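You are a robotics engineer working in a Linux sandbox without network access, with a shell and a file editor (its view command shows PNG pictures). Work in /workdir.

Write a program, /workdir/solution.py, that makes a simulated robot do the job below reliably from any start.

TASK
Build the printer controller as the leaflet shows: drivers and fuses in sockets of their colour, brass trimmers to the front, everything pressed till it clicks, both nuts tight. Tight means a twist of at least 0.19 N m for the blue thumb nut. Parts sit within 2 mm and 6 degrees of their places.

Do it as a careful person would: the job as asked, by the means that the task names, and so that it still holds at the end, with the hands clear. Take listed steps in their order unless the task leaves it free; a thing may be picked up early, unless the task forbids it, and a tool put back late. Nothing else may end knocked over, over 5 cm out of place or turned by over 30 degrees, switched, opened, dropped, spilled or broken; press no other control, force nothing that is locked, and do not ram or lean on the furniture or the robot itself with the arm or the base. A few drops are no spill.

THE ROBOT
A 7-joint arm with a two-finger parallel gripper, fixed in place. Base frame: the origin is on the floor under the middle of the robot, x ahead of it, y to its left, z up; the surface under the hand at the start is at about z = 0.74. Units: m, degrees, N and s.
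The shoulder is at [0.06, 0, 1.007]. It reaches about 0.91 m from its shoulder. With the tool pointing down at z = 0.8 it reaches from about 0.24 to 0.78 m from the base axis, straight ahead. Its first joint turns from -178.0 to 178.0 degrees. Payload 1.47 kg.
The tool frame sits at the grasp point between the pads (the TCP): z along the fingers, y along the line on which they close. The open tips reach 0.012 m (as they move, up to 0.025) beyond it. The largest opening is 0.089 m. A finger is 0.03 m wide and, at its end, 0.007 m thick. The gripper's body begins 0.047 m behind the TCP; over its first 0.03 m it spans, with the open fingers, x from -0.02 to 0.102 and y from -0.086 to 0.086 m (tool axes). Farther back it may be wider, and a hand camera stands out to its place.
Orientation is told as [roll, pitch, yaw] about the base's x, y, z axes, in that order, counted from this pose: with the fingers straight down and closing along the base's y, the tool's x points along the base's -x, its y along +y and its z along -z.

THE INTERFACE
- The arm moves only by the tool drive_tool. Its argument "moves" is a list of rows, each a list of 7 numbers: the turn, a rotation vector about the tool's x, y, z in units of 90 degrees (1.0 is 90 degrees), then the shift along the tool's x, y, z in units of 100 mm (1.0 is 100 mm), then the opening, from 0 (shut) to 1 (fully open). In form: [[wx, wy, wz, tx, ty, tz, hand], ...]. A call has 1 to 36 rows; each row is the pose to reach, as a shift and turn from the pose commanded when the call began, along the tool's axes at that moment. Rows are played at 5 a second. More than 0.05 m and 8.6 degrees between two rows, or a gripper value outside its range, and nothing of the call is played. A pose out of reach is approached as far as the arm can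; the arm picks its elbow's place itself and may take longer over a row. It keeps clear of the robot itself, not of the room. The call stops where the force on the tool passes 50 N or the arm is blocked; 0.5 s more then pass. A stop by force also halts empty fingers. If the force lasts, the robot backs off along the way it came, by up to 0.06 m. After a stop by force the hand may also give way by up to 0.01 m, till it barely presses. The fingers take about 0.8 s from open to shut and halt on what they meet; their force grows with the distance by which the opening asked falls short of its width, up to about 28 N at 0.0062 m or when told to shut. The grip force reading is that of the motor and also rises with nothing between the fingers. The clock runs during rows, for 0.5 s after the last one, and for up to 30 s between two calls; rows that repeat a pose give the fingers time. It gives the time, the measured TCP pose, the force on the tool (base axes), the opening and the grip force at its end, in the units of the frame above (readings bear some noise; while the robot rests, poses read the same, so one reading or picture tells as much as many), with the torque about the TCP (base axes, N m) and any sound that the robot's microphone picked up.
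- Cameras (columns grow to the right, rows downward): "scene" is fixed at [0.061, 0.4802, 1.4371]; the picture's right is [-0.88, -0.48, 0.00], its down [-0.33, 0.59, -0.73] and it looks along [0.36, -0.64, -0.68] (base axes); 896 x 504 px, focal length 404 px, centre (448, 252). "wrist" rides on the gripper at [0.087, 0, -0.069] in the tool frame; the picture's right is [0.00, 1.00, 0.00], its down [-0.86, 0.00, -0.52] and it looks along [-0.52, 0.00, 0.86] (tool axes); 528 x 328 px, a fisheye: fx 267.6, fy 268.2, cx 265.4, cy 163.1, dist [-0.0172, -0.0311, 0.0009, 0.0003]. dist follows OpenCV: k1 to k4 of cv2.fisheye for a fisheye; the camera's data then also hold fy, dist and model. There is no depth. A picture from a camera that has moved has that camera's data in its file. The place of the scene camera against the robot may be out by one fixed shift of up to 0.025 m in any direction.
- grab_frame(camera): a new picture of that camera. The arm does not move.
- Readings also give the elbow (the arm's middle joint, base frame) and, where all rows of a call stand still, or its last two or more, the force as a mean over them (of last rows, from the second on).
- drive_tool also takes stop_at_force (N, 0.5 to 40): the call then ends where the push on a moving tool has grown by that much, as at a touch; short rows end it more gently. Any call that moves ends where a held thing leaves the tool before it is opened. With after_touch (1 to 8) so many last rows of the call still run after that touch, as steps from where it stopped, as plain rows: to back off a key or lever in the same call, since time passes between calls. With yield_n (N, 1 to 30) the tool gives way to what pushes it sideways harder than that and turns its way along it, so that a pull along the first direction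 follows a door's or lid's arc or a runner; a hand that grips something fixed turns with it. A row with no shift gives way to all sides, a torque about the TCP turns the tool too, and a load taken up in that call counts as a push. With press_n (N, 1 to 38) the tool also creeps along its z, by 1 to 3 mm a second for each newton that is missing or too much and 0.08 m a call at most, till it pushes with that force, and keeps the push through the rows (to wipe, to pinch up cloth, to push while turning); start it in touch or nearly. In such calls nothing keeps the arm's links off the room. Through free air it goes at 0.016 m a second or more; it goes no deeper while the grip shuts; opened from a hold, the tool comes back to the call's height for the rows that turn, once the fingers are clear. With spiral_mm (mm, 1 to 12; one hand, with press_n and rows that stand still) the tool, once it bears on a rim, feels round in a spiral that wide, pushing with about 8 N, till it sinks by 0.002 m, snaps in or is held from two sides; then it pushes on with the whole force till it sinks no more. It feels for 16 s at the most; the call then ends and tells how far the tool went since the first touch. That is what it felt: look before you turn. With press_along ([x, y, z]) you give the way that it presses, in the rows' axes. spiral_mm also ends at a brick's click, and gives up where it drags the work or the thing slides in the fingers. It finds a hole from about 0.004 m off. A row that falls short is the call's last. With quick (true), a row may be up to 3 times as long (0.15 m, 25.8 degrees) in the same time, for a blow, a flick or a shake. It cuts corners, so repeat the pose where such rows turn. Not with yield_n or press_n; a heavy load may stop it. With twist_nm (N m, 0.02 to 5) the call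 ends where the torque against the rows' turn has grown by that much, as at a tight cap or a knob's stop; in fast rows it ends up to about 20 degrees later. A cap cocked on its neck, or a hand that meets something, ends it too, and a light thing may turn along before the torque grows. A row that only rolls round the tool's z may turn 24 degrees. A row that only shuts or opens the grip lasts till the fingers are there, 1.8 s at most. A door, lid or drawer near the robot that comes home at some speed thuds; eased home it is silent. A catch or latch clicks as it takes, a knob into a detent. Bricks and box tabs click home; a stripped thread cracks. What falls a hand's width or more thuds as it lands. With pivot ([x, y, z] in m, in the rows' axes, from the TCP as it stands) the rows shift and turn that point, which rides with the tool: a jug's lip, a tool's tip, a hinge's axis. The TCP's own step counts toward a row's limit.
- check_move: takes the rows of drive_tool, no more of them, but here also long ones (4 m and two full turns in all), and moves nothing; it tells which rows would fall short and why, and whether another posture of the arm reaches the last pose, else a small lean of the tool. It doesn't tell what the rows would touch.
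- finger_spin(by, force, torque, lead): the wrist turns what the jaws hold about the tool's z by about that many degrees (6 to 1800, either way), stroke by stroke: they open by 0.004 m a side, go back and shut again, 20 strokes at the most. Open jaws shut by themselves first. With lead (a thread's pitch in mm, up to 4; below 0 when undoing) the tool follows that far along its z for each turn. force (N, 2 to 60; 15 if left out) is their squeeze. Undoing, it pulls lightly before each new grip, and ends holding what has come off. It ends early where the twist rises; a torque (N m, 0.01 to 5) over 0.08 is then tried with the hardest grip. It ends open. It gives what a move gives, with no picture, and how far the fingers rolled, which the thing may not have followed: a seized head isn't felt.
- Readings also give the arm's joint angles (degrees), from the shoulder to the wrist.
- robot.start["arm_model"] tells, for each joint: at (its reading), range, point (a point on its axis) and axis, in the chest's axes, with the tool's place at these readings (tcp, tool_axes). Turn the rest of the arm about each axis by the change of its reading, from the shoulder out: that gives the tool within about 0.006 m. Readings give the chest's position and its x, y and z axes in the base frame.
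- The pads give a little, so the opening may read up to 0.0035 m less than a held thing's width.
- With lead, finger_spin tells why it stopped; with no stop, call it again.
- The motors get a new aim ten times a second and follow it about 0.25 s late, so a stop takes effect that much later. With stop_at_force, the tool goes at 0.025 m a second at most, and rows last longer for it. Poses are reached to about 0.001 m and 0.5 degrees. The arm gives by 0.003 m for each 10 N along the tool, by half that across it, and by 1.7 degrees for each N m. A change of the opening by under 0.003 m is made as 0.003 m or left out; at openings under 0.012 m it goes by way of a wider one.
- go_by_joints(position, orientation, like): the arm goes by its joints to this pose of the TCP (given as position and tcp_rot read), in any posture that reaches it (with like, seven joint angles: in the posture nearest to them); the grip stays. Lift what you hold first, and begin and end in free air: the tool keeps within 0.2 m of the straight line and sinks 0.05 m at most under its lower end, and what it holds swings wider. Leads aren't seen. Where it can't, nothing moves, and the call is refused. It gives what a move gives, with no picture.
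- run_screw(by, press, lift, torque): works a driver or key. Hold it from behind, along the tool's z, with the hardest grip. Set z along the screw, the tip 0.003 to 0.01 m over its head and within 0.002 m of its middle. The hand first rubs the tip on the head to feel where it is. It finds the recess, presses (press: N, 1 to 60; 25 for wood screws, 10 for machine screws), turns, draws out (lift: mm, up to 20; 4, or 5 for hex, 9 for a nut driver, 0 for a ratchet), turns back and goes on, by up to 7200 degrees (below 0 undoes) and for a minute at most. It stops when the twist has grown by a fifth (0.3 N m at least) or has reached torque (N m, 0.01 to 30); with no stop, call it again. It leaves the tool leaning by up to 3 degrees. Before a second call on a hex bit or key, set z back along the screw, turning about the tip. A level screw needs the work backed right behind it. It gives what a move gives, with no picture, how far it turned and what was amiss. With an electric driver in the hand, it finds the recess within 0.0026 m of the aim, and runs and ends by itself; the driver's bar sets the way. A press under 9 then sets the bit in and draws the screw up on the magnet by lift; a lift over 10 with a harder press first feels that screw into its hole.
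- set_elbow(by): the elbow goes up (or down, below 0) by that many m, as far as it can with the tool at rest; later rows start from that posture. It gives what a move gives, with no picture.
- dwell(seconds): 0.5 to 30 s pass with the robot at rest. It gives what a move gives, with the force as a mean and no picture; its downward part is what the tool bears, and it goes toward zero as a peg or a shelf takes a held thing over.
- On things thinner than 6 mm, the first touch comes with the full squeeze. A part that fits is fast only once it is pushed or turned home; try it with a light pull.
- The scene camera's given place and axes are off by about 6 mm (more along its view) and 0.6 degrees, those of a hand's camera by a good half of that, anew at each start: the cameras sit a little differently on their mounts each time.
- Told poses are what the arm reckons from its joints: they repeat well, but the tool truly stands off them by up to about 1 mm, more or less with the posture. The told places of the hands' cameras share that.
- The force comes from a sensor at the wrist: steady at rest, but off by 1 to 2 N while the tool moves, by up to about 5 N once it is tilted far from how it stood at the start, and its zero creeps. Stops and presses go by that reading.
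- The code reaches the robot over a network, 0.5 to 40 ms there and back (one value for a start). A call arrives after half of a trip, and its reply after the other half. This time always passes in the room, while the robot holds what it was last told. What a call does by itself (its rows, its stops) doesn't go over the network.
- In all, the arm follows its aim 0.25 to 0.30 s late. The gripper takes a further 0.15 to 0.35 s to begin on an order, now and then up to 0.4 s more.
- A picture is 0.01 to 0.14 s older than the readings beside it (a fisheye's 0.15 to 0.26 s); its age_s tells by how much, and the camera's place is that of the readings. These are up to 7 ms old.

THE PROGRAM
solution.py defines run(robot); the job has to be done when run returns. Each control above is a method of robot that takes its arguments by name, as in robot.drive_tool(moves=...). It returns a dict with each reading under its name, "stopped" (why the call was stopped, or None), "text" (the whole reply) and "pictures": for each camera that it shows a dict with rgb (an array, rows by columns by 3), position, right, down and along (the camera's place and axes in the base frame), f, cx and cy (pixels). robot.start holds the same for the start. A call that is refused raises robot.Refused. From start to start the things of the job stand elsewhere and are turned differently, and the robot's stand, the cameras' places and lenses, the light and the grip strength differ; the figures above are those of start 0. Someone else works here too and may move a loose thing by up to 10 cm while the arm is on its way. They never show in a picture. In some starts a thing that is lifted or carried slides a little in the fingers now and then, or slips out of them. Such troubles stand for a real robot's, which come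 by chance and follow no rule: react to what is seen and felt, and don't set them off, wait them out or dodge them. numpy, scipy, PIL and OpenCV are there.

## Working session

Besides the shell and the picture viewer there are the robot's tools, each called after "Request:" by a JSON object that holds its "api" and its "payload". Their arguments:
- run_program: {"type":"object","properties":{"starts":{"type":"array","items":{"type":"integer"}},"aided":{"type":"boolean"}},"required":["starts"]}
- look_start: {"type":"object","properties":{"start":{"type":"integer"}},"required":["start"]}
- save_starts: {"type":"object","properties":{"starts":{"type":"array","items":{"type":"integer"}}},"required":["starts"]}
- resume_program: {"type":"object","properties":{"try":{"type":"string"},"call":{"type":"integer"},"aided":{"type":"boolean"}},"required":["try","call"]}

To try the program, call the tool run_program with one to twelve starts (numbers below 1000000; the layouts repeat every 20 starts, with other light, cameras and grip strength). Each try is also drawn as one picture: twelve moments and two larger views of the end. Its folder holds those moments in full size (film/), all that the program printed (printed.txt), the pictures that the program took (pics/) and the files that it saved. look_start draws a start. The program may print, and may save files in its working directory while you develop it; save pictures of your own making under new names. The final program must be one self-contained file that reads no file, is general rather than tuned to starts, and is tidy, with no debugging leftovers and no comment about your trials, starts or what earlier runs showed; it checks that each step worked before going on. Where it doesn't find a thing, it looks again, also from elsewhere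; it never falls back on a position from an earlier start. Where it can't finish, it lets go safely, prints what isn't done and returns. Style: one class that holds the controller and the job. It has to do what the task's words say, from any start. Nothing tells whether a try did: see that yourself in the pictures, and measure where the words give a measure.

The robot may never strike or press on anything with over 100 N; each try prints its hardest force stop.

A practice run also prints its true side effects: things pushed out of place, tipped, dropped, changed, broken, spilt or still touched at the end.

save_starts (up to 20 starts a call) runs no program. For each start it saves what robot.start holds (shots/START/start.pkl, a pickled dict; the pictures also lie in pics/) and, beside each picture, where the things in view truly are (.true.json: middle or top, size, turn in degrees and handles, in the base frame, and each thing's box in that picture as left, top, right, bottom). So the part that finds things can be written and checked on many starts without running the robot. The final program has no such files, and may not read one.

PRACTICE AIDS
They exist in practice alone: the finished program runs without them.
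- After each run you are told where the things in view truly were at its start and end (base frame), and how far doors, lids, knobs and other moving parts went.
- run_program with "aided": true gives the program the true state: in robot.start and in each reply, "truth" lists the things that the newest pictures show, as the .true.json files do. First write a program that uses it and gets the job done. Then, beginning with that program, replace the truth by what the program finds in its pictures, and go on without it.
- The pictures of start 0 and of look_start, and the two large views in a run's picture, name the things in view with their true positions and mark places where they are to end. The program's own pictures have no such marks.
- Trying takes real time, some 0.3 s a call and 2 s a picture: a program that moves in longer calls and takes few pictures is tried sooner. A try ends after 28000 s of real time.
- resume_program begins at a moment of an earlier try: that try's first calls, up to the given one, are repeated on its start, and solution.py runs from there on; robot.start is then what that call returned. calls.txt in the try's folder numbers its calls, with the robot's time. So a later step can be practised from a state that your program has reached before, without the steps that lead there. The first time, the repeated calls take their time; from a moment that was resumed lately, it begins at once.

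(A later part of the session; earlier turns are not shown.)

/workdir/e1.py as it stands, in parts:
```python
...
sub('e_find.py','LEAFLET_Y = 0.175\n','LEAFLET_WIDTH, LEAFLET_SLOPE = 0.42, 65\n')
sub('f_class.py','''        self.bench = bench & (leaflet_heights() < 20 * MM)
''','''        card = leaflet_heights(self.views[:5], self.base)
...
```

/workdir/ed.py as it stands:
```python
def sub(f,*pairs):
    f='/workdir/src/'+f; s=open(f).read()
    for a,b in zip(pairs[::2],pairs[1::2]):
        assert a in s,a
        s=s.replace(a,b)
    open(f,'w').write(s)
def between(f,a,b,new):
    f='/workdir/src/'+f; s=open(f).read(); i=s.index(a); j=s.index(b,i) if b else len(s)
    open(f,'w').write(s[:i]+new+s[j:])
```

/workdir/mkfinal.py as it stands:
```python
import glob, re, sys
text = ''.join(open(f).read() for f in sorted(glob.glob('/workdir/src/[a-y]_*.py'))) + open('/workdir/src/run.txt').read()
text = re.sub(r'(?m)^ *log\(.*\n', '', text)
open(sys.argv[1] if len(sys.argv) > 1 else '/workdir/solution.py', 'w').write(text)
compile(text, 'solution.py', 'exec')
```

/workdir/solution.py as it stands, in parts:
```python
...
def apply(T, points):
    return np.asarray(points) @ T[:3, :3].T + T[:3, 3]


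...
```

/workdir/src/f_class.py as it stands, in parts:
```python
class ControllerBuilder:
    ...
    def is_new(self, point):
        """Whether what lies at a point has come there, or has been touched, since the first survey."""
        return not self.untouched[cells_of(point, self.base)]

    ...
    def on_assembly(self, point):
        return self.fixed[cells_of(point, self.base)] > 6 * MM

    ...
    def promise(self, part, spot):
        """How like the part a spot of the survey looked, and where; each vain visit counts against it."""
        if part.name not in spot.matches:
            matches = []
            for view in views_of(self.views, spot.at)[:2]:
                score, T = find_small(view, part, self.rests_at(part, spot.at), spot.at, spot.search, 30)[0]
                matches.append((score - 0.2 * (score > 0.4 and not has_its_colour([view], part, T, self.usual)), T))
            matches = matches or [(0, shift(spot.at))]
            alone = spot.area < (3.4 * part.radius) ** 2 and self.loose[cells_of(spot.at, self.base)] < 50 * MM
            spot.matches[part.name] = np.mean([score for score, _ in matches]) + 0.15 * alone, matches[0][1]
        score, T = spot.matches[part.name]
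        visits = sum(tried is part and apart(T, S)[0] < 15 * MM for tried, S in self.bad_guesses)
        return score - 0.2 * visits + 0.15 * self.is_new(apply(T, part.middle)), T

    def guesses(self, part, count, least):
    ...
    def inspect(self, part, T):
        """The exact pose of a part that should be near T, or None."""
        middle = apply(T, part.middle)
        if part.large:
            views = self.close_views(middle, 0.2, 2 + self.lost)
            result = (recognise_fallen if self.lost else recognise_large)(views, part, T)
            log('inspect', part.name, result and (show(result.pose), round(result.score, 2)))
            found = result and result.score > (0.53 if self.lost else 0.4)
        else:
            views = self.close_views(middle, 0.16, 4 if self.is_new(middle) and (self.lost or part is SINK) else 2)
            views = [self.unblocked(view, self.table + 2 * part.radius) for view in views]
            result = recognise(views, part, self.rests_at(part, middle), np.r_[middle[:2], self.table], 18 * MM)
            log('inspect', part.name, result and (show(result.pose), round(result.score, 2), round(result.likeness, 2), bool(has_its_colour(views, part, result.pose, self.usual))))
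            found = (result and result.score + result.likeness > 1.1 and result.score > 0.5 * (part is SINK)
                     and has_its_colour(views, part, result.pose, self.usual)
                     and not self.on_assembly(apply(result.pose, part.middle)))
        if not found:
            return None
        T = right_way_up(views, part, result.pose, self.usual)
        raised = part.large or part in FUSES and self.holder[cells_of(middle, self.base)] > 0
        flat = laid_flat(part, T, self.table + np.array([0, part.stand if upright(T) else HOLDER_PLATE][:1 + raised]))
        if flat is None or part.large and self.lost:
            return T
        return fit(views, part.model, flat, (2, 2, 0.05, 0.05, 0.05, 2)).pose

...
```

```bash
cd /workdir; cp -r src src_bak7; python3 - <<'E'
from ed import sub
sub('f_class.py',
'''        return score - 0.2 * visits + 0.15 * self.is_new(apply(T, part.middle)), T
''',
'''        middle = apply(T, part.middle)
        return score - 0.2 * visits + 0.15 * self.is_new(middle) - 0.2 * self.on_assembly(middle), T
''')
E
grep -n "def cells_of" -A8 src/*.py; python3 mkfinal.py; python3 lint.py solution.py; awk 'length>120' solution.py; wc -l solution.py; cp solution.py final_v2.py; md5sum solution.py; grep -n "log(\|truth\|open(" solution.py | head; tail -8 solution.py
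```

```text
src/e_find.py:176:def cells_of(points, base):
src/e_find.py-177-    """Row and column of the cells under points."""
src/e_find.py-178-    cells = np.round((apply(inv(base), points)[..., :2] - BENCH_CORNER) / CELL).astype(int)
src/e_find.py-179-    return tuple(np.clip(cells[..., i], 0, BENCH_CELLS[i] - 1) for i in (1, 0))
src/e_find.py-180-
src/e_find.py-181-
src/e_find.py-182-def solid_heights(model, T, base):
src/e_find.py-183-    """The height map of a model."""
src/e_find.py-184-    heights = np.zeros(BENCH_CELLS[::-1], np.float32)
unused top ['run']
unused fields ['then']
2036 solution.py
fc99901032c1364b79c9d525b8b4c7cb  solution.py
816:    logs = np.log(rgb + 0.05)
        with contextlib.suppress(*self.mishaps):
            self.travel(shift(0, 0, max(self.table + TRAVEL - self.aim[2, 3], 0)) @ self.aim)
        left = [part.name for part, _ in steps[len(self.fitted):]]
        print("Not fitted: " + ", ".join(left) if left else "The controller is built.")


def run(robot):
    ControllerBuilder(robot).build()
```

```bash
cd /workdir; cat src/a_geom.py src/c_parts.py
```

```text
"""Builds the printer controller of the leaflet.

All seeing is done by the wrist camera. Each part has a solid model; a survey of the bench tells where parts may
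lie, and fitting the model to close pictures tells exactly how. Parts are lowered till they touch, pressed till
they click, and looked for anew after any mishap.
"""
import contextlib
import functools
import itertools
import re
from types import SimpleNamespace as Record

import cv2
import numpy as np
from scipy.ndimage import gaussian_filter, maximum_filter1d
from scipy.optimize import least_squares
from scipy.spatial.transform import Rotation

MM = 1e-3
X, Y, Z = np.eye(3)


# ---------------------------------------------------------------- poses (4 x 4, metres)

def pose(at=(0, 0, 0), rot=np.eye(3)):
    T = np.eye(4)
    T[:3, :3], T[:3, 3] = rot, at
    return T


def shift(*by):
    return pose(np.ravel(by))


def turn(axis, degrees):
    return pose(rot=Rotation.from_rotvec(np.multiply(axis, degrees), degrees=True).as_matrix())


DOWN = turn(X, 180)


def inv(T):
    return pose(-T[:3, :3].T @ T[:3, 3], T[:3, :3].T)


def apply(T, points):
    return np.asarray(points) @ T[:3, :3].T + T[:3, 3]


def nudge(T, twist):
    """T shifted along the outer axes and turned about its own origin."""
    return pose(T[:3, 3] + twist[:3], Rotation.from_rotvec(twist[3:]).as_matrix() @ T[:3, :3])


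def twist_between(A, B):
    """The twist that nudges A into B."""
    return np.r_[B[:3, 3] - A[:3, 3], Rotation.from_matrix(B[:3, :3] @ A[:3, :3].T).as_rotvec()]


def apart(A, B):
    """Distance (m) and angle (degrees) between two poses."""
    twist = twist_between(A, B)
    return np.linalg.norm(twist[:3]), np.degrees(np.linalg.norm(twist[3:]))


def heading(vector):
    return np.degrees(np.arctan2(vector[1], vector[0]))


def level(T, z):
    """T set level at a height."""
    return shift(*T[:2, 3], z) @ turn(Z, heading(T[:3, 0]))


def wrap(degrees):
    return (degrees + 180) % 360 - 180


def unit(vector):
    return vector / np.linalg.norm(vector, axis=-1, keepdims=True)


# ---------------------------------------------------------------- views (a fisheye, or with no lens a pinhole)

def project(view, points):
    """Pixels of points in the base frame."""
    p = apply(inv(view.camera), points)
    r = np.hypot(p[..., 0], p[..., 1]) + 1e-12
    angle = np.minimum(np.arctan2(r, p[..., 2]), 1.5)
    bent = np.tan(angle) if view.lens is None else angle * np.polyval(view.lens, angle ** 2)
    return view.centre + view.focal * p[..., :2] * (bent / r)[..., None]


def rays(view, pixels):
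    """Unit directions in the base frame through pixels."""
    p = (np.asarray(pixels, float) - view.centre) / view.focal
    bent = np.hypot(p[..., 0], p[..., 1]) + 1e-12
    angle = np.arctan(bent)
    for _ in range(0 if view.lens is None else 6):
        angle = np.minimum(bent / np.polyval(view.lens, angle ** 2), 1.5)
    local = np.concatenate([p * (np.sin(angle) / bent)[..., None], np.cos(angle)[..., None]], -1)
    return local @ view.camera[:3, :3].T


def on_level(view, pixels, z):
    """Where the rays through pixels meet the level z."""
    ray, eye = rays(view, pixels), view.camera[:3, 3]
    return eye + ray * ((z - eye[2]) / np.minimum(ray[..., 2], -0.05))[..., None]


def sample(view, image, points, outside=0):
    """What an image of this view shows at a grid of points."""
    uv = project(view, points).astype(np.float32)
    return cv2.remap(image, uv[..., 0], uv[..., 1], cv2.INTER_LINEAR, borderValue=(outside,) * 3)


def pixel_grid(size):
    return np.dstack(np.meshgrid(np.arange(size[0]), np.arange(size[1])))


def plan_view(view, middle, half, step):
    """The view as a camera in its place, looking straight down, would show a square round middle."""
    eye, n = view.camera[:3, 3], int(2 * half / step)
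    plan = Record(camera=shift(eye) @ DOWN, focal=(eye[2] - middle[2]) / step, lens=None, size=(n, n), step=step,
                  centre=(n - 1) / 2 + (eye - middle)[:2] * (1, -1) / step)
    points = on_level(plan, pixel_grid(plan.size), middle[2])
    coarser = step * view.focal[0] / np.linalg.norm(eye - middle)
    plan.rgb = sample(view, blur(view.rgb, 0.4 * coarser), points)
    plan.hidden = sample(view, view.hidden.astype(np.float32), points, outside=1) > 0
    plan.softness = np.hypot(view.softness / coarser, 0.4)
    return plan


# ---------------------------------------------------------------- the kit (mm; x right, y back, z up from the foot)

SIDES = (-1, 1)
DRIVER_COLOURS = ("red", "green", "purple", "white", "blue")
DRIVER_X = (-68.2, -34.1, 0, 34.1, 68.2)
BACK_ROW, FRONT_ROW = 14.5, -17.8
FUSE_X = {"red": -37.5, "yellow": 37.5}
HEADER_X = (-74.5, 74.5)
STUD_X = (-108.6, 108.6)
SLOT_Y = 22
STAND, HOLDER_PLATE = 12 * MM, 4 * MM
NUT_PITCH, NUT_TWIST = 1.4, 0.25


def base_solids():
    solids = [block("slate", 205.2, 57.2, (0, 4.1))]
    for s in SIDES:
        solids += [block("slate", (s * 102.6, s * 114.8), 57.2, (0, 43)),
                   block("slate", (s * 114.8, s * 136.6), 24, (0, 4)),
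                   rod("steel", (s * 127.4, 0), 8.7, (4, 5.8)),
                   rod("steel", (s * 108.6, 0), 4.8, (43, 58)),
                   rod("slate", (s * 92, 18), 4.5, (10, 16))]
    return solids + [rod("slate", (x, s * 18), 9.5, (4.1, 10)) for x in (-92, 0, 92) for s in SIDES]


def socket_solids(paint, x, y, crosswise=False):
    def bar(paint, offset, width, length, z):
        if crosswise:
            return block(paint, about(x, length), about(y + offset, width), z)
        return block(paint, about(x + offset, width), about(y, length), z)

    return ([bar(paint, 0, 7.6, 22.85, (1.6, 7.3))] + [bar(paint, s * 6.35, 5.1, 22.85, (1.6, 9.9)) for s in SIDES]
            + [bar("dark " + paint, s * 6.35, 2.4, 20.5, mark(9.9)) for s in SIDES])


def board_solids():
    solids = [block("navy", 200, 58, (0, 1.6))] + [rod("black", (s * 91.6, 18), 4.4, mark(1.6)) for s in SIDES]
    for paint, x in zip(DRIVER_COLOURS, DRIVER_X):
        solids += socket_solids(paint, x, BACK_ROW)
    for x in (-51.2, -17.1, 17.1, 51.2):
        solids += [block("black", about(x, 5.6), about(19, 5.6), (1.6, 2.9)), rod("steel", (x, 8.1), 5.2, (1.6, 6))]
    for paint, x in FUSE_X.items():
        solids += [block(paint, about(x, 21.3), about(FRONT_ROW, 7.1), (1.6, 8.7)),
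                   block("dark " + paint, about(x, 18.4), about(FRONT_ROW, 2.8), mark(8.7))]
    for x in HEADER_X:
        solids += frame("pine", (x, FRONT_ROW), (22.5, 11.4), 1.3, (1.6, 9.6))
    return solids + socket_solids("black", 0, FRONT_ROW, crosswise=True)


def cover_solids():
    solids = [block("white", 230, 58.2, (0, 3.9)), rod("teal", (0, 0), 31.8, mark(3.9))]
    solids += frame("white", (0, 0), (47.2, 47.2), 2.4, (3.9, 7.5))
    for s in SIDES:
        solids.append(rod("steel", (s * 108.5, 0), 7.2, mark(3.9)))
        solids += [block("black", about(s * (39 + 8 * i), 1.8), 36.2, mark(3.9)) for i in range(6)]
    return solids


def module_solids(paint):
    solids = [block(paint, 15.2, 20.3, (8.6, 10.1))]
    for s in SIDES:
        solids.append(block("black", about(s * 6.35, 2.5), 20.3, (6, 8.6)))
        for y in (np.arange(8) - 3.5) * 2.54:
            solids += [block("brass", about(s * 6.35, 0.7), about(y, 0.7), (0, 6)),
                       block("brass", about(s * 6.35, 1.2), about(y, 1.2), mark(10.1))]
    return solids


def driver_solids(paint):
    return module_solids(paint) + [block("black", 9, about(2, 9), (10.1, 11.1)),
                                   rod("brass", (0, -7.8), 4.3, (10.1, 11.7))]


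def radio_solids():
    return module_solids("black") + [block("steel", 9.8, 13.7, (10.1, 12.8))]


def sink_solids():
    return ([block("metal", 13, 13, (0, 2.4)), block("dark metal", 13, 13, mark(2.4))]
            + [block("metal", about(i * 2.975, 1.1), 13, (2.42, 11.6)) for i in range(-2, 3)])


def fuse_solids(paint):
    return ([block(paint, 18.8, 5, (7, 19))] + [block("steel", about(s * 4.6, 5.2), 0.8, (0, 7)) for s in SIDES]
            + [block("dark " + paint, about(s * 1.3, 1.8), 3, mark(19)) for s in SIDES])


def terminal_solids():
    solids = [block("green", 21, 11, (8, 21)), block("green", 18, 7, (0, 8))]
    for x in (np.arange(4) - 1.5) * 5.05:
        solids += [rod("steel", (15, x), 3.1, span, axis=1) for span in ((-5.52, -5.5), mark(5.5))]
        solids.append(block("black", about(x, 3), 3.8, mark(21)))
    return solids


def fan_solids():
    corners = [(18, -20), (20, -18), (20, 18), (18, 20), (-18, 20), (-20, 18), (-20, -18), (-18, -20)]
    solids = [prism("black", corners, 0, 10)]
    for hub, face, top in (("blue", 10, 10.03), ("black", -0.02, -0.05)):
        solids += [rod("dark black", (0, 0), 36, mark(face)), rod(hub, (0, 0), 16.4, mark(top))]
        solids += [rod("slate", (x * 15.6, y * 15.6), 4.4, mark(face)) for x in SIDES for y in SIDES]
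    return solids


def nut_solids():
    return [rod("blue", (0, 0), 24.5, (0, 12)), rod("brass", (0, 0), 9.4, mark(12)),
            rod("black", (0, 0), 6.3, mark(12.03))]


def holder_solids():
    solids = [block("ivory", 31.2, 71.8, (0, 4))]
    for s in SIDES:
        solids += [block("ivory", 22, about(s * SLOT_Y, 7.5), (4, 12)),
                   block("dark ivory", 17, about(s * SLOT_Y, 3), mark(12))]
    return solids


def kind(name, solids, period, tips, entry, rests=(Z,), falls=(-Z, X, Y), shank=12.5, stand=0):
    """A kind of part. It looks the same after a turn by period. rests are the axes that may point up as it lies
    ready, falls those that may after a mishap. The fingertips reach down to the height tips on it, or to shank
    when it is taken lying. It meets its place at entry over its seat. Upright, it waits at the height stand."""
    model = build(solids)
    low, high = model.points.min(0), model.points.max(0)

    def lying(ups):
        return [(shift(0, 0, stand * MM), period) if up is Z else (resting(model, up), period if up[2] == -1 else 360)
                for up in ups]

    return Record(name=name, model=model, paint=solids[0].paint, size=high - low, middle=(low + high) / 2,
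                  radius=np.linalg.norm(high - low) / 2, period=period, rests=lying(rests), falls=lying(falls),
                  tips=tips * MM, entry=entry * MM, shank=shank * MM, stand=stand * MM, large=high[0] - low[0] > 0.1)


BASE = build(base_solids())
HOLDER = kind("fuse holder", holder_solids(), 180, 0, 0)
BOARD = kind("board", board_solids(), 360, 2.2, 5, stand=12)
COVER = kind("cover", cover_solids(), 180, -4, 15, stand=12)
DRIVERS = [kind(paint + " driver", driver_solids(paint), 360, 5.6, 6, falls=(-Z, X, -X, Y, -Y))
           for paint in DRIVER_COLOURS]
SINK = kind("heat sink", sink_solids(), 180, 3, 2)
FUSES = [kind(paint + " fuse", fuse_solids(paint), 180, 10, 5, (Z, Y), (Y + 0.4 * Z, Y - 0.4 * Z, -Z, X), stand=5)
         for paint in FUSE_X]
RADIO = kind("radio module", radio_solids(), 180, 5.6, 6)
TERMINAL = kind("terminal block", terminal_solids(), 180, 11, 7, (Z, Y), (-Z, X), shank=16.3)
FAN = kind("fan", fan_solids(), 90, 5, 4)
NUT = kind("thumb nut", nut_solids(), 30, 3, 7)
SMALL_PARTS = [*DRIVERS, SINK, *FUSES, RADIO, TERMINAL, FAN, NUT]


def leaflet():
    """The steps in their order: a part and its seat on the base."""
    def on_board(x, y, z):
        return shift(x * MM, y * MM, (11 + z) * MM)

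    return [(BOARD, on_board(0, 0, 0)),
            *((driver, on_board(x, BACK_ROW, 4.2)) for driver, x in zip(DRIVERS, DRIVER_X)),
            *((SINK, on_board(x, BACK_ROW + 2, 15.4)) for x in DRIVER_X),
            *((fuse, on_board(x, FRONT_ROW, 4.2)) for fuse, x in zip(FUSES, FUSE_X.values())),
            (RADIO, on_board(0, FRONT_ROW, 4.2) @ turn(Z, 90)),
            *((TERMINAL, on_board(x, FRONT_ROW, 2.6)) for x in HEADER_X),
            (COVER, shift(0, 0, 43.8 * MM)),
            (FAN, shift(0, 0, 48 * MM)),
            *((NUT, shift(x * MM, 0, 48 * MM)) for x in STUD_X)]
```

Request:
{"api": "run_program", "payload": {"starts": [240,243,244,247,251,253,254,257,258,259,262,269]}}

```text
start 240: the program ran to its end; ended at 2485 s after 1491 calls; force stops 0; side effects: none; picture: runs/054_start240/film.png
truly, at the start (base frame, m): controller cover middle [0.545, 0.011, 0.756], turned -92.0 degrees; controller board middle [0.279, 0.102, 0.757], turned -88.0 degrees; red stepper driver middle [0.311, -0.287, 0.746], turned -70.0 degrees; green stepper driver middle [0.274, -0.049, 0.746], turned -100.0 degrees; purple stepper driver middle [0.239, -0.215, 0.746], turned 168.0 degrees; white stepper driver middle [0.336, -0.143, 0.746], turned -100.0 degrees; blue stepper driver middle [0.279, -0.13, 0.746], turned -49.0 degrees; small heat sink middle [0.49, -0.131, 0.746], turned 117.0 degrees; small heat sink middle [0.574, -0.206, 0.746], turned 21.0 degrees; small heat sink middle [0.484, 0.078, 0.746], turned -46.0 degrees; small heat sink middle [0.279, -0.083, 0.746], turned 38.0 degrees; small heat sink middle [0.365, 0.045, 0.746], turned -71.0 degrees; radio module middle [0.221, -0.07, 0.747], turned -20.0 degrees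; red fuse middle [0.425, 0.18, 0.755], turned -90.0 degrees; yellow fuse middle [0.381, 0.18, 0.755], turned -90.0 degrees; green terminal block middle [0.444, 0.108, 0.747], turned 69.0 degrees
truly, at the end (base frame, m): controller cover middle [0.424, -0.025, 0.788], turned -90.0 degrees; controller board middle [0.423, -0.025, 0.756], turned -90.0 degrees; radio module middle [0.405, -0.025, 0.761], turned -90.0 degrees; cover fan middle [0.424, -0.025, 0.793], turned -180.0 degrees; blue thumb nut middle [0.423, -0.133, 0.794], turned 158.0 degrees; blue thumb nut middle [0.423, 0.084, 0.794], turned -57.0 degrees; cover rest middle [0.545, 0.011, 0.746], turned -92.0 degrees; bed glue tube middle [0.338, -0.36, 0.782], turned -90.0 degrees; leaflet middle [0.725, -0.113, 0.873], turned -87.0 degrees; sensor case middle [0.266, -0.36, 0.764], turned -90.0 degrees; white tray middle [0.483, -0.4, 0.751], turned -90.0 degrees; circuit board rest middle [0.279, 0.102, 0.746], turned -88.0 degrees; rod oil bottle middle [0.338, -0.44, 0.784], turned -90.0 degrees; grease pot middle [0.266, -0.44, 0.765], turned -90.0 degrees
terminal block: a finger met something
The controller is built.

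start 243: the program ran to its end; ended at 3101 s after 1853 calls; force stops 0; side effects: none; picture: runs/054_start243/film.png
truly, at the start (base frame, m): controller cover middle [0.479, 0.51, 0.756], turned -45.0 degrees; controller board middle [0.192, 0.389, 0.757], turned -48.0 degrees; red stepper driver middle [0.532, 0.226, 0.746], turned -28.0 degrees; green stepper driver middle [0.296, 0.292, 0.746], turned -47.0 degrees; purple stepper driver middle [0.443, 0.124, 0.746], turned -31.0 degrees; white stepper driver middle [0.396, 0.313, 0.746], turned -65.0 degrees; blue stepper driver middle [0.369, 0.254, 0.746], turned -51.0 degrees; small heat sink middle [0.454, 0.449, 0.746], turned -3.0 degrees; small heat sink middle [0.554, 0.383, 0.746], turned 107.0 degrees; small heat sink middle [0.596, 0.329, 0.746], turned -67.0 degrees; small heat sink middle [0.271, 0.238, 0.746], turned -176.0 degrees; radio module middle [0.366, 0.516, 0.747], turned 69.0 degrees; red fuse middle [0.244, 0.569, 0.755], turned -45.0 degrees; yellow fuse middle [0.213, 0.538, 0.755], turned -45.0 degrees; green terminal block middle [0.249, 0.462, 0.745], turned -30.0 degrees; green terminal block middle [0.291, 0.431, 0.745], turned -116.0 degrees
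truly, at the end (base frame, m): controller cover middle [0.387, 0.422, 0.788], turned 135.0 degrees; controller board middle [0.387, 0.423, 0.756], turned -45.0 degrees; blue stepper driver middle [0.446, 0.385, 0.761], turned -45.0 degrees; green terminal block middle [0.427, 0.358, 0.764], turned -46.0 degrees; cover fan middle [0.387, 0.422, 0.793], turned -135.0 degrees; blue thumb nut middle [0.311, 0.5, 0.794], turned 4.0 degrees; blue thumb nut middle [0.464, 0.346, 0.794], turned -147.0 degrees; cover rest middle [0.479, 0.51, 0.746], turned -45.0 degrees; bed glue tube middle [0.564, 0.126, 0.782], turned -45.0 degrees; sensor case middle [0.513, 0.075, 0.764], turned -45.0 degrees; white tray middle [0.695, 0.2, 0.751], turned -45.0 degrees; circuit board rest middle [0.192, 0.389, 0.746], turned -48.0 degrees; leaflet middle [0.627, 0.623, 0.873], turned -51.0 degrees; rod oil bottle middle [0.621, 0.069, 0.784], turned -45.0 degrees; grease pot middle [0.57, 0.018, 0.765], turned -45.0 degrees
heat sink: it is no longer where it was
yellow fuse: it is no longer where it was
terminal block: it slipped out of the fingers
The controller is built.

start 244: the program ran to its end; ended at 2277 s after 1345 calls; force stops 0; side effects: none; picture: runs/054_start244/film.png
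truly, at the start (base frame, m): controller cover middle [0.422, 0.556, 0.756], turned -50.0 degrees; controller board middle [0.152, 0.459, 0.757], turned -42.0 degrees; red stepper driver middle [0.438, 0.203, 0.746], turned -17.0 degrees; green stepper driver middle [0.384, 0.291, 0.746], turned 88.0 degrees; purple stepper driver middle [0.403, 0.144, 0.746], turned -31.0 degrees; white stepper driver middle [0.422, 0.272, 0.746], turned -78.0 degrees; blue stepper driver middle [0.241, 0.298, 0.746], turned -48.0 degrees; small heat sink middle [0.256, 0.377, 0.746], turned 3.0 degrees; small heat sink middle [0.283, 0.59, 0.746], turned 30.0 degrees; small heat sink middle [0.43, 0.455, 0.746], turned -33.0 degrees; small heat sink middle [0.511, 0.302, 0.746], turned -23.0 degrees; small heat sink middle [0.425, 0.319, 0.746], turned 44.0 degrees; radio module middle [0.666, 0.428, 0.747], turned 120.0 degrees; red fuse middle [0.207, 0.626, 0.747], turned 166.0 degrees; yellow fuse middle [0.177, 0.573, 0.755], turned -45.0 degrees; green terminal block middle [0.287, 0.423, 0.745], turned -100.0 degrees
truly, at the end (base frame, m): controller cover middle [0.352, 0.457, 0.788], turned 135.0 degrees; controller board middle [0.352, 0.458, 0.756], turned -45.0 degrees; red stepper driver middle [0.314, 0.517, 0.761], turned -45.0 degrees; green stepper driver middle [0.338, 0.492, 0.761], turned -45.0 degrees; purple stepper driver middle [0.362, 0.468, 0.761], turned -45.0 degrees; white stepper driver middle [0.386, 0.444, 0.761], turned -45.0 degrees; blue stepper driver middle [0.41, 0.42, 0.761], turned -45.0 degrees; cover fan middle [0.352, 0.457, 0.793], turned -45.0 degrees; blue thumb nut middle [0.275, 0.535, 0.794], turned 42.0 degrees; blue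 thumb nut middle [0.429, 0.381, 0.794], turned -50.0 degrees; cover rest middle [0.422, 0.556, 0.746], turned -50.0 degrees; bed glue tube middle [0.529, 0.161, 0.782], turned -45.0 degrees; sensor case middle [0.478, 0.11, 0.764], turned -45.0 degrees; white tray middle [0.66, 0.235, 0.751], turned -45.0 degrees; circuit board rest middle [0.152, 0.459, 0.746], turned -42.0 degrees; leaflet middle [0.55, 0.688, 0.873], turned -54.0 degrees
The controller is built.

start 247: the program ran to its end; ended at 2542 s after 1530 calls; force stops 0; side effects: none; picture: runs/054_start247/film.png
truly, at the start (base frame, m): controller cover middle [0.479, 0.505, 0.756], turned -42.0 degrees; controller board middle [0.204, 0.373, 0.757], turned -41.0 degrees; red stepper driver middle [0.453, 0.172, 0.746], turned -80.0 degrees; green stepper driver middle [0.308, 0.292, 0.746], turned -29.0 degrees; purple stepper driver middle [0.414, 0.149, 0.746], turned -42.0 degrees; white stepper driver middle [0.365, 0.207, 0.746], turned -165.0 degrees; blue stepper driver middle [0.53, 0.197, 0.746], turned -74.0 degrees; small heat sink middle [0.422, 0.2, 0.746], turned 147.0 degrees; small heat sink middle [0.529, 0.256, 0.746], turned -10.0 degrees; small heat sink middle [0.271, 0.399, 0.746], turned -129.0 degrees; small heat sink middle [0.407, 0.317, 0.746], turned 7.0 degrees; small heat sink middle [0.542, 0.12, 0.746], turned 46.0 degrees; radio module middle [0.551, 0.35, 0.747], turned -128.0 degrees; red fuse middle [0.279, 0.534, 0.755], turned -45.0 degrees; yellow fuse middle [0.238, 0.528, 0.745], turned 123.0 degrees; green terminal block middle [0.315, 0.594, 0.745], turned 30.0 degrees
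truly, at the end (base frame, m): controller cover middle [0.422, 0.387, 0.788], turned 135.0 degrees; controller board middle [0.423, 0.387, 0.756], turned -45.0 degrees; cover fan middle [0.422, 0.387, 0.793], turned 135.0 degrees; blue thumb nut middle [0.5, 0.311, 0.794], turned 52.0 degrees; blue thumb nut middle [0.346, 0.464, 0.794], turned 179.0 degrees; cover rest middle [0.479, 0.505, 0.746], turned -42.0 degrees; bed glue tube middle [0.6, 0.091, 0.782], turned -45.0 degrees; sensor case middle [0.549, 0.04, 0.764], turned -45.0 degrees; white tray middle [0.73, 0.165, 0.751], turned -45.0 degrees; leaflet middle [0.702, 0.552, 0.873], turned -57.0 degrees; circuit board rest middle [0.204, 0.373, 0.746], turned -41.0 degrees; rod oil bottle middle [0.656, 0.034, 0.784], turned -45.0 degrees; grease pot middle [0.605, -0.017, 0.765], turned -45.0 degrees
fan: it is no longer where it was
The controller is built.

start 251: the program ran to its end; ended at 3224 s after 1961 calls; force stops 0; side effects: none; picture: runs/054_start251/film.png
truly, at the start (base frame, m): controller cover middle [0.626, 0.004, 0.756], turned -107.0 degrees; controller board middle [0.315, 0.078, 0.757], turned -102.0 degrees; red stepper driver middle [0.352, -0.11, 0.746], turned -122.0 degrees; green stepper driver middle [0.313, -0.055, 0.746], turned -90.0 degrees; purple stepper driver middle [0.303, -0.186, 0.746], turned -70.0 degrees; white stepper driver middle [0.415, -0.159, 0.746], turned 5.0 degrees; blue stepper driver middle [0.289, -0.107, 0.746], turned -122.0 degrees; small heat sink middle [0.326, -0.317, 0.746], turned -163.0 degrees; small heat sink middle [0.429, 0.126, 0.746], turned 136.0 degrees; small heat sink middle [0.459, -0.207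, 0.746], turned 0.0 degrees; small heat sink middle [0.409, 0.055, 0.746], turned 98.0 degrees; small heat sink middle [0.49, -0.186, 0.746], turned -126.0 degrees; radio module middle [0.384, -0.205, 0.747], turned 161.0 degrees; red fuse middle [0.495, 0.181, 0.745], turned -141.0 degrees; yellow fuse middle [0.446, 0.164, 0.747], turned 22.0 degrees; green terminal block middle [0.53, 0.0, 0.745], turned 5.0 degrees
truly, at the end (base frame, m): controller cover middle [0.472, -0.025, 0.788], turned -90.0 degrees; controller board middle [0.473, -0.025, 0.756], turned -90.0 degrees; red stepper driver middle [0.487, 0.043, 0.761], turned -90.0 degrees; green stepper driver middle [0.488, 0.009, 0.761], turned -90.0 degrees; purple stepper driver middle [0.488, -0.025, 0.761], turned -90.0 degrees; white stepper driver middle [0.488, -0.059, 0.761], turned -90.0 degrees; blue stepper driver middle [0.488, -0.093, 0.761], turned -90.0 degrees; radio module middle [0.455, -0.025, 0.761], turned 90.0 degrees; green terminal block middle [0.455, -0.099, 0.764], turned 91.0 degrees; cover fan middle [0.472, -0.025, 0.793], turned -180.0 degrees; blue thumb nut middle [0.473, -0.133, 0.794], turned -28.0 degrees; blue thumb nut middle [0.473, 0.084, 0.794], turned -41.0 degrees; cover rest middle [0.626, 0.004, 0.746], turned -107.0 degrees; bed glue tube middle [0.388, -0.36, 0.782], turned -90.0 degrees; circuit board rest middle [0.315, 0.078, 0.746], turned -102.0 degrees; sensor case middle [0.316, -0.36, 0.764], turned -90.0 degrees
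purple driver: it is no longer where it was
The controller is built.

start 253: the program ran to its end; ended at 2835 s after 1744 calls; force stops 0; side effects: none; picture: runs/054_start253/film.png
truly, at the start (base frame, m): controller cover middle [0.557, 0.045, 0.756], turned -94.0 degrees; controller board middle [0.325, 0.064, 0.757], turned -88.0 degrees; red stepper driver middle [0.326, -0.09, 0.746], turned -123.0 degrees; green stepper driver middle [0.31, -0.135, 0.746], turned 65.0 degrees; purple stepper driver middle [0.316, -0.322, 0.746], turned -97.0 degrees; white stepper driver middle [0.251, -0.044, 0.746], turned -93.0 degrees; blue stepper driver middle [0.269, -0.141, 0.746], turned -88.0 degrees; small heat sink middle [0.235, -0.262, 0.746], turned -14.0 degrees; small heat sink middle [0.302, -0.231, 0.746], turned 85.0 degrees; small heat sink middle [0.504, -0.274, 0.746], turned 90.0 degrees; small heat sink middle [0.25, -0.2, 0.746], turned -81.0 degrees; small heat sink middle [0.268, -0.081, 0.746], turned 48.0 degrees; radio module middle [0.594, -0.204, 0.747], turned -19.0 degrees; red fuse middle [0.535, 0.197, 0.743], turned 127.0 degrees; yellow fuse middle [0.244, 0.16, 0.743], turned 37.0 degrees; green terminal block middle [0.248, 0.062, 0.745], turned -107.0 degrees
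truly, at the end (base frame, m): controller cover middle [0.422, -0.025, 0.788], turned -90.0 degrees; controller board middle [0.423, -0.025, 0.756], turned -90.0 degrees; red stepper driver middle [0.437, 0.043, 0.761], turned -90.0 degrees; green stepper driver middle [0.437, 0.009, 0.761], turned -90.0 degrees; purple stepper driver middle [0.437, -0.025, 0.761], turned -90.0 degrees; white stepper driver middle [0.438, -0.059, 0.761], turned -90.0 degrees; blue stepper driver middle [0.438, -0.093, 0.761], turned -90.0 degrees; green terminal block middle [0.405, 0.049, 0.764], turned 90.0 degrees; cover fan middle [0.422, -0.025, 0.793], turned 180.0 degrees; blue thumb nut middle [0.423, -0.134, 0.794], turned -169.0 degrees; blue thumb nut middle [0.423, 0.084, 0.794], turned -107.0 degrees; circuit board rest middle [0.325, 0.064, 0.746], turned -88.0 degrees; bed glue tube middle [0.338, -0.36, 0.782], turned -90.0 degrees; cover rest middle [0.557, 0.045, 0.746], turned -94.0 degrees; sensor case middle [0.266, -0.36, 0.764], turned -90.0 degrees; white tray middle [0.483, -0.4, 0.751], turned -90.0 degrees
The controller is built.

start 254: the program ran to its end; ended at 2499 s after 1496 calls; force stops 0; side effects: none; picture: runs/054_start254/film.png
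truly, at the start (base frame, m): controller cover middle [0.594, 0.025, 0.756], turned -90.0 degrees; controller board middle [0.349, 0.149, 0.757], turned -88.0 degrees; red stepper driver middle [0.374, -0.166, 0.746], turned -80.0 degrees; green stepper driver middle [0.365, -0.004, 0.746], turned -82.0 degrees; purple stepper driver middle [0.281, -0.204, 0.746], turned -82.0 degrees; white stepper driver middle [0.394, -0.051, 0.746], turned -72.0 degrees; blue stepper driver middle [0.317, 0.0, 0.746], turned -92.0 degrees; small heat sink middle [0.411, -0.111, 0.746], turned -111.0 degrees; small heat sink middle [0.317, -0.147, 0.746], turned 34.0 degrees; small heat sink middle [0.5, -0.218, 0.746], turned -112.0 degrees; small heat sink middle [0.535, -0.121, 0.746], turned 62.0 degrees; small heat sink middle [0.419, -0.012, 0.746], turned -99.0 degrees; radio module middle [0.417, 0.027, 0.747], turned 96.0 degrees; red fuse middle [0.475, 0.23, 0.755], turned -90.0 degrees; yellow fuse middle [0.446, 0.239, 0.747], turned -77.0 degrees; green terminal block middle [0.52, 0.174, 0.745], turned -58.0 degrees
truly, at the end (base frame, m): controller cover middle [0.472, 0.025, 0.788], turned 90.0 degrees; controller board middle [0.473, 0.025, 0.756], turned -90.0 degrees; red stepper driver middle [0.487, 0.093, 0.761], turned -90.0 degrees; green stepper driver middle [0.487, 0.059, 0.761], turned -90.0 degrees; purple stepper driver middle [0.487, 0.025, 0.761], turned -90.0 degrees; white stepper driver middle [0.488, -0.009, 0.761], turned -90.0 degrees; blue stepper driver middle [0.488, -0.043, 0.761], turned -90.0 degrees; cover fan middle [0.472, 0.025, 0.793], turned -90.0 degrees; blue thumb nut middle [0.473, -0.083, 0.794], turned -26.0 degrees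; blue thumb nut middle [0.473, 0.134, 0.794], turned -65.0 degrees; cover rest middle [0.594, 0.025, 0.746], turned -90.0 degrees; bed glue tube middle [0.388, -0.31, 0.782], turned -90.0 degrees; circuit board rest middle [0.349, 0.149, 0.746], turned -88.0 degrees; sensor case middle [0.316, -0.31, 0.764], turned -90.0 degrees; leaflet middle [0.77, -0.004, 0.873], turned -85.0 degrees; white tray middle [0.533, -0.35, 0.751], turned -90.0 degrees
The controller is built.

start 257: the program ran to its end; ended at 2298 s after 1360 calls; force stops 0; side effects: none; picture: runs/054_start257/film.png
truly, at the start (base frame, m): controller cover middle [0.376, 0.548, 0.756], turned -38.0 degrees; controller board middle [0.206, 0.409, 0.757], turned -46.0 degrees; red stepper driver middle [0.493, 0.183, 0.746], turned -38.0 degrees; green stepper driver middle [0.305, 0.279, 0.746], turned -34.0 degrees; purple stepper driver middle [0.414, 0.224, 0.746], turned 67.0 degrees; white stepper driver middle [0.345, 0.345, 0.746], turned -64.0 degrees; blue stepper driver middle [0.395, 0.185, 0.746], turned -79.0 degrees; small heat sink middle [0.491, 0.285, 0.746], turned -81.0 degrees; small heat sink middle [0.603, 0.302, 0.746], turned 151.0 degrees; small heat sink middle [0.36, 0.249, 0.746], turned 63.0 degrees; small heat sink middle [0.297, 0.398, 0.746], turned 160.0 degrees; small heat sink middle [0.313, 0.235, 0.746], turned -179.0 degrees; radio module middle [0.505, 0.244, 0.747], turned 18.0 degrees; red fuse middle [0.244, 0.569, 0.755], turned -45.0 degrees; yellow fuse middle [0.199, 0.518, 0.744], turned 12.0 degrees; green terminal block middle [0.218, 0.303, 0.745], turned -56.0 degrees
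truly, at the end (base frame, m): controller cover middle [0.387, 0.422, 0.788], turned 135.0 degrees; controller board middle [0.387, 0.423, 0.756], turned -45.0 degrees; purple stepper driver middle [0.398, 0.433, 0.761], turned -45.0 degrees; white stepper driver middle [0.422, 0.409, 0.761], turned -45.0 degrees; blue stepper driver middle [0.446, 0.385, 0.761], turned -45.0 degrees; cover fan middle [0.387, 0.422, 0.793], turned 45.0 degrees; blue thumb nut middle [0.464, 0.346, 0.794], turned -116.0 degrees; blue thumb nut middle [0.311, 0.5, 0.794], turned 35.0 degrees; bed glue tube middle [0.564, 0.126, 0.782], turned -45.0 degrees; cover rest middle [0.376, 0.548, 0.746], turned -38.0 degrees; sensor case middle [0.513, 0.075, 0.764], turned -45.0 degrees; circuit board rest middle [0.206, 0.409, 0.746], turned -46.0 degrees; white tray middle [0.695, 0.2, 0.751], turned -45.0 degrees; leaflet middle [0.591, 0.659, 0.873], turned -55.0 degrees; rod oil bottle middle [0.621, 0.069, 0.784], turned -45.0 degrees; grease pot middle [0.57, 0.018, 0.765], turned -45.0 degrees
The controller is built.

start 258: the program ran to its end; ended at 2601 s after 1590 calls; force stops 0; side effects: none; picture: runs/054_start258/film.png
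truly, at the start (base frame, m): controller cover middle [0.59, -0.009, 0.756], turned -86.0 degrees; controller board middle [0.323, 0.091, 0.757], turned -84.0 degrees; red stepper driver middle [0.365, -0.223, 0.746], turned -105.0 degrees; green stepper driver middle [0.392, -0.16, 0.746], turned -104.0 degrees; purple stepper driver middle [0.384, -0.31, 0.746], turned -94.0 degrees; white stepper driver middle [0.279, -0.049, 0.746], turned -87.0 degrees; blue stepper driver middle [0.351, -0.179, 0.746], turned -114.0 degrees; small heat sink middle [0.52, -0.131, 0.746], turned 90.0 degrees; small heat sink middle [0.526, -0.086, 0.746], turned -96.0 degrees; small heat sink middle [0.333, -0.121, 0.746], turned 98.0 degrees; small heat sink middle [0.298, -0.172, 0.746], turned 176.0 degrees; small heat sink middle [0.66, -0.15, 0.746], turned 166.0 degrees; radio module middle [0.391, -0.266, 0.747], turned 131.0 degrees; red fuse middle [0.475, 0.18, 0.755], turned -90.0 degrees; yellow fuse middle [0.431, 0.18, 0.755], turned -90.0 degrees; green terminal block middle [0.391, -0.063, 0.745], turned -150.0 degrees
truly, at the end (base frame, m): controller cover middle [0.473, -0.026, 0.788], turned -90.0 degrees; controller board middle [0.473, -0.025, 0.756], turned -90.0 degrees; red stepper driver middle [0.487, 0.043, 0.761], turned -90.0 degrees; green stepper driver middle [0.487, 0.009, 0.761], turned -90.0 degrees; purple stepper driver middle [0.488, -0.025, 0.761], turned -90.0 degrees; white stepper driver middle [0.488, -0.059, 0.761], turned -90.0 degrees; blue stepper driver middle [0.488, -0.093, 0.761], turned -90.0 degrees; radio module middle [0.455, -0.025, 0.761], turned 90.0 degrees; green terminal block middle [0.455, 0.049, 0.764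], turned -90.0 degrees; green terminal block middle [0.455, -0.099, 0.764], turned -90.0 degrees; cover fan middle [0.473, -0.026, 0.793], turned 90.0 degrees; blue thumb nut middle [0.473, 0.084, 0.794], turned -179.0 degrees; blue thumb nut middle [0.473, -0.133, 0.794], turned 158.0 degrees; cover rest middle [0.59, -0.009, 0.746], turned -86.0 degrees; bed glue tube middle [0.388, -0.36, 0.782], turned -90.0 degrees; sensor case middle [0.316, -0.36, 0.764], turned -90.0 degrees
terminal block: it did not stay where it was put
terminal block: it slipped out of the fingers
The controller is built.

start 259: the program ran to its end; ended at 4082 s after 2508 calls; force stops 0; side effects: none; picture: runs/054_start259/film.png
truly, at the start (base frame, m): controller cover middle [0.394, 0.503, 0.756], turned -47.0 degrees; controller board middle [0.209, 0.348, 0.757], turned -40.0 degrees; red stepper driver middle [0.476, 0.096, 0.746], turned -44.0 degrees; green stepper driver middle [0.382, 0.241, 0.746], turned -23.0 degrees; purple stepper driver middle [0.391, 0.108, 0.746], turned -48.0 degrees; white stepper driver middle [0.345, 0.18, 0.746], turned -51.0 degrees; blue stepper driver middle [0.456, 0.159, 0.746], turned -73.0 degrees; small heat sink middle [0.526, 0.397, 0.746], turned -30.0 degrees; small heat sink middle [0.299, 0.198, 0.746], turned -49.0 degrees; small heat sink middle [0.397, 0.163, 0.746], turned 180.0 degrees; small heat sink middle [0.402, 0.037, 0.746], turned 114.0 degrees; small heat sink middle [0.604, 0.236, 0.746], turned -173.0 degrees; radio module middle [0.269, 0.39, 0.747], turned -98.0 degrees; red fuse middle [0.267, 0.487, 0.745], turned -61.0 degrees; yellow fuse middle [0.213, 0.467, 0.755], turned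 -45.0 degrees; green terminal block middle [0.119, 0.33, 0.745], turned 166.0 degrees
truly, at the end (base frame, m): controller cover middle [0.387, 0.352, 0.788], turned 135.0 degrees; controller board middle [0.387, 0.352, 0.756], turned -45.0 degrees; cover fan middle [0.387, 0.352, 0.793], turned -45.0 degrees; blue thumb nut middle [0.311, 0.429, 0.794], turned -160.0 degrees; blue thumb nut middle [0.464, 0.275, 0.794], turned 68.0 degrees; bed glue tube middle [0.564, 0.055, 0.782], turned -45.0 degrees; cover rest middle [0.394, 0.503, 0.746], turned -47.0 degrees; leaflet middle [0.625, 0.507, 0.873], turned -41.0 degrees; circuit board rest middle [0.212, 0.353, 0.746], turned -42.0 degrees; sensor case middle [0.513, 0.004, 0.764], turned -45.0 degrees; white tray middle [0.695, 0.129, 0.751], turned -45.0 degrees; rod oil bottle middle [0.621, -0.001, 0.784], turned -45.0 degrees; grease pot middle [0.57, -0.052, 0.765], turned -45.0 degrees
board: it slipped out of the fingers
board: a finger met something
board: a finger met something
board: a finger met something
board: a finger met something
board: a finger met something
board: a finger met something
board: a finger met something
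board: a finger met something
board: a finger met something
heat sink: it is no longer where it was
heat sink: it slipped out of the fingers
red fuse: a finger met something
red fuse: it is no longer where it was
red fuse: it slipped out of the fingers
yellow fuse: it is no longer where it was
The controller is built.

start 262: the program ran to its end; ended at 4130 s after 2902 calls; force stops 0; side effects: care oil tipped; extruder leaflet was pushed out of place; care oil was pushed out of place; care leaflet was pushed out of place; care grease was pushed out of place; picture: runs/054_start262/film.png
truly, at the start (base frame, m): controller cover middle [0.521, 0.096, 0.756], turned -88.0 degrees; controller board middle [0.264, 0.191, 0.757], turned -87.0 degrees; red stepper driver middle [0.268, -0.095, 0.746], turned -101.0 degrees; green stepper driver middle [0.287, 0.053, 0.746], turned -151.0 degrees; purple stepper driver middle [0.229, -0.164, 0.746], turned -80.0 degrees; white stepper driver middle [0.24, -0.009, 0.746], turned -69.0 degrees; blue stepper driver middle [0.309, -0.054, 0.746], turned -90.0 degrees; small heat sink middle [0.307, -0.123, 0.746], turned -179.0 degrees; small heat sink middle [0.528, -0.163, 0.746], turned -62.0 degrees; small heat sink middle [0.345, 0.09, 0.746], turned -159.0 degrees; small heat sink middle [0.284, -0.187, 0.746], turned 84.0 degrees; small heat sink middle [0.461, 0.054, 0.746], turned -14.0 degrees; radio module middle [0.487, -0.121, 0.747], turned -45.0 degrees; red fuse middle [0.425, 0.28, 0.755], turned -90.0 degrees; yellow fuse middle [0.381, 0.28, 0.755], turned -90.0 degrees; green terminal block middle [0.585, 0.237, 0.745], turned 173.0 degrees
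truly, at the end (base frame, m): controller board middle [0.423, 0.075, 0.756], turned -90.0 degrees; radio module middle [0.405, 0.075, 0.762], turned 90.0 degrees; green terminal block middle [0.485, -0.3, 0.749], turned -176.0 degrees; green terminal block middle [0.405, 0.149, 0.764], turned -90.0 degrees; cover fan middle [0.364, -0.083, 0.745], turned 56.0 degrees; blue thumb nut middle [0.423, -0.125, 0.746], turned -80.0 degrees; blue thumb nut middle [0.577, -0.104, 0.746], turned -107.0 degrees; bed glue tube middle [0.338, -0.26, 0.782], turned -90.0 degrees; sensor case middle [0.265, -0.258, 0.764], turned -90.0 degrees; rod oil bottle middle [0.276, -0.293, 0.755], turned 114.0 degrees; white tray middle [0.466, -0.302, 0.751], turned -85.0 degrees; grease pot middle [0.203, -0.357, 0.765], turned -141.0 degrees; leaflet middle [0.378, -0.572, 0.772], turned -17.0 degrees; circuit board rest middle [0.264, 0.191, 0.746], turned -87.0 degrees
terminal block: a finger met something
terminal block: a finger met something
terminal block: it had to be pushed into the open
terminal block: a finger met something
terminal block: a finger met something
terminal block: it had to be pushed into the open
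terminal block: a finger met something
terminal block: a finger met something
terminal block: it was not found
terminal block: it was not found
terminal block: it was not found
Not fitted: terminal block, cover, fan, thumb nut, thumb nut

start 269: the program ran to its end; ended at 3043 s after 1889 calls; force stops 0; side effects: none; picture: runs/054_start269/film.png
truly, at the start (base frame, m): controller cover middle [0.42, 0.49, 0.756], turned -45.0 degrees; controller board middle [0.207, 0.349, 0.757], turned -45.0 degrees; red stepper driver middle [0.484, 0.177, 0.746], turned 127.0 degrees; green stepper driver middle [0.284, 0.228, 0.746], turned 113.0 degrees; purple stepper driver middle [0.508, 0.15, 0.746], turned -32.0 degrees; white stepper driver middle [0.354, 0.198, 0.746], turned -15.0 degrees; blue stepper driver middle [0.432, 0.114, 0.746], turned -63.0 degrees; small heat sink middle [0.202, 0.267, 0.746], turned -68.0 degrees; small heat sink middle [0.34, 0.315, 0.746], turned 108.0 degrees; small heat sink middle [0.35, 0.268, 0.746], turned -11.0 degrees; small heat sink middle [0.64, 0.286, 0.746], turned -15.0 degrees; small heat sink middle [0.701, 0.331, 0.746], turned -44.0 degrees; radio module middle [0.451, 0.0, 0.747], turned 142.0 degrees; red fuse middle [0.244, 0.499, 0.755], turned -45.0 degrees; yellow fuse middle [0.255, 0.431, 0.743], turned 118.0 degrees; green terminal block middle [0.366, 0.457, 0.745], turned -81.0 degrees
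truly, at the end (base frame, m): controller cover middle [0.388, 0.352, 0.788], turned 135.0 degrees; controller board middle [0.387, 0.352, 0.756], turned -45.0 degrees; red stepper driver middle [0.35, 0.41, 0.761], turned -45.0 degrees; radio module middle [0.375, 0.339, 0.761], turned 135.0 degrees; cover fan middle [0.388, 0.352, 0.793], turned 135.0 degrees; blue thumb nut middle [0.464, 0.275, 0.794], turned -90.0 degrees; blue thumb nut middle [0.311, 0.429, 0.794], turned -113.0 degrees; cover rest middle [0.42, 0.49, 0.746], turned -45.0 degrees; bed glue tube middle [0.564, 0.055, 0.782], turned -45.0 degrees; sensor case middle [0.513, 0.004, 0.764], turned -45.0 degrees; circuit board rest middle [0.207, 0.349, 0.746], turned -45.0 degrees; white tray middle [0.695, 0.129, 0.751], turned -45.0 degrees; leaflet middle [0.581, 0.569, 0.873], turned -47.0 degrees; rod oil bottle middle [0.621, -0.001, 0.784], turned -45.0 degrees; grease pot middle [0.57, -0.052, 0.765], turned -45.0 degrees
green driver: it is no longer where it was
red fuse: it slipped out of the fingers
red fuse: there is no room to grip it
The controller is built.
```

```bash
cd /workdir; ls runs/054_start262 | head; wc -l runs/054_start262/calls.txt; ls runs/054_start262/pics | wc -l; head -5 runs/054_start262/calls.txt; cat sheet.py; grep -n "def finalview" -A22 dev.py
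```

```text
calls.txt
film
film.png
pics
printed.txt
solution.py
2902 runs/054_start262/calls.txt
880
1 0.1 s check_move
2 0.1 s check_move
3 5.0 s drive_tool
4 5.8 s drive_tool
5 7.1 s dwell
import sys, glob
from PIL import Image, ImageDraw
d, out, cols = sys.argv[1], sys.argv[2], int(sys.argv[3])
ims = []
for n in sys.argv[4:]:
    im = Image.open(f'{d}/pics/{int(n):03d}_wrist.png').convert('RGB'); ImageDraw.Draw(im).text((4, 4), n, fill='yellow'); ims.append(im)
w, h = ims[0].size
S = Image.new('RGB', (w * cols, h * -(-len(ims) // cols)))
for i, im in enumerate(ims): S.paste(im, (i % cols * w, i // cols * h))
S.save(out)
76:def finalview(folder, n, st, gap=0.0888):
77-    from PIL import Image
78-    p = json.load(open(f'/workdir/runs/{folder}/pics/{n:03d}_wrist.json')); p['rgb'] = np.array(Image.open(f'/workdir/runs/{folder}/pics/{n:03d}_wrist.png').convert('RGB'))
79-    told = pose(p['position'], Rotation.from_matrix(np.c_[p['right'], p['down'], p['along']]).as_matrix())
80-    return picview(p, told @ inv(st.told_mount), gap, inv(st.told_mount) @ st.mount)
```

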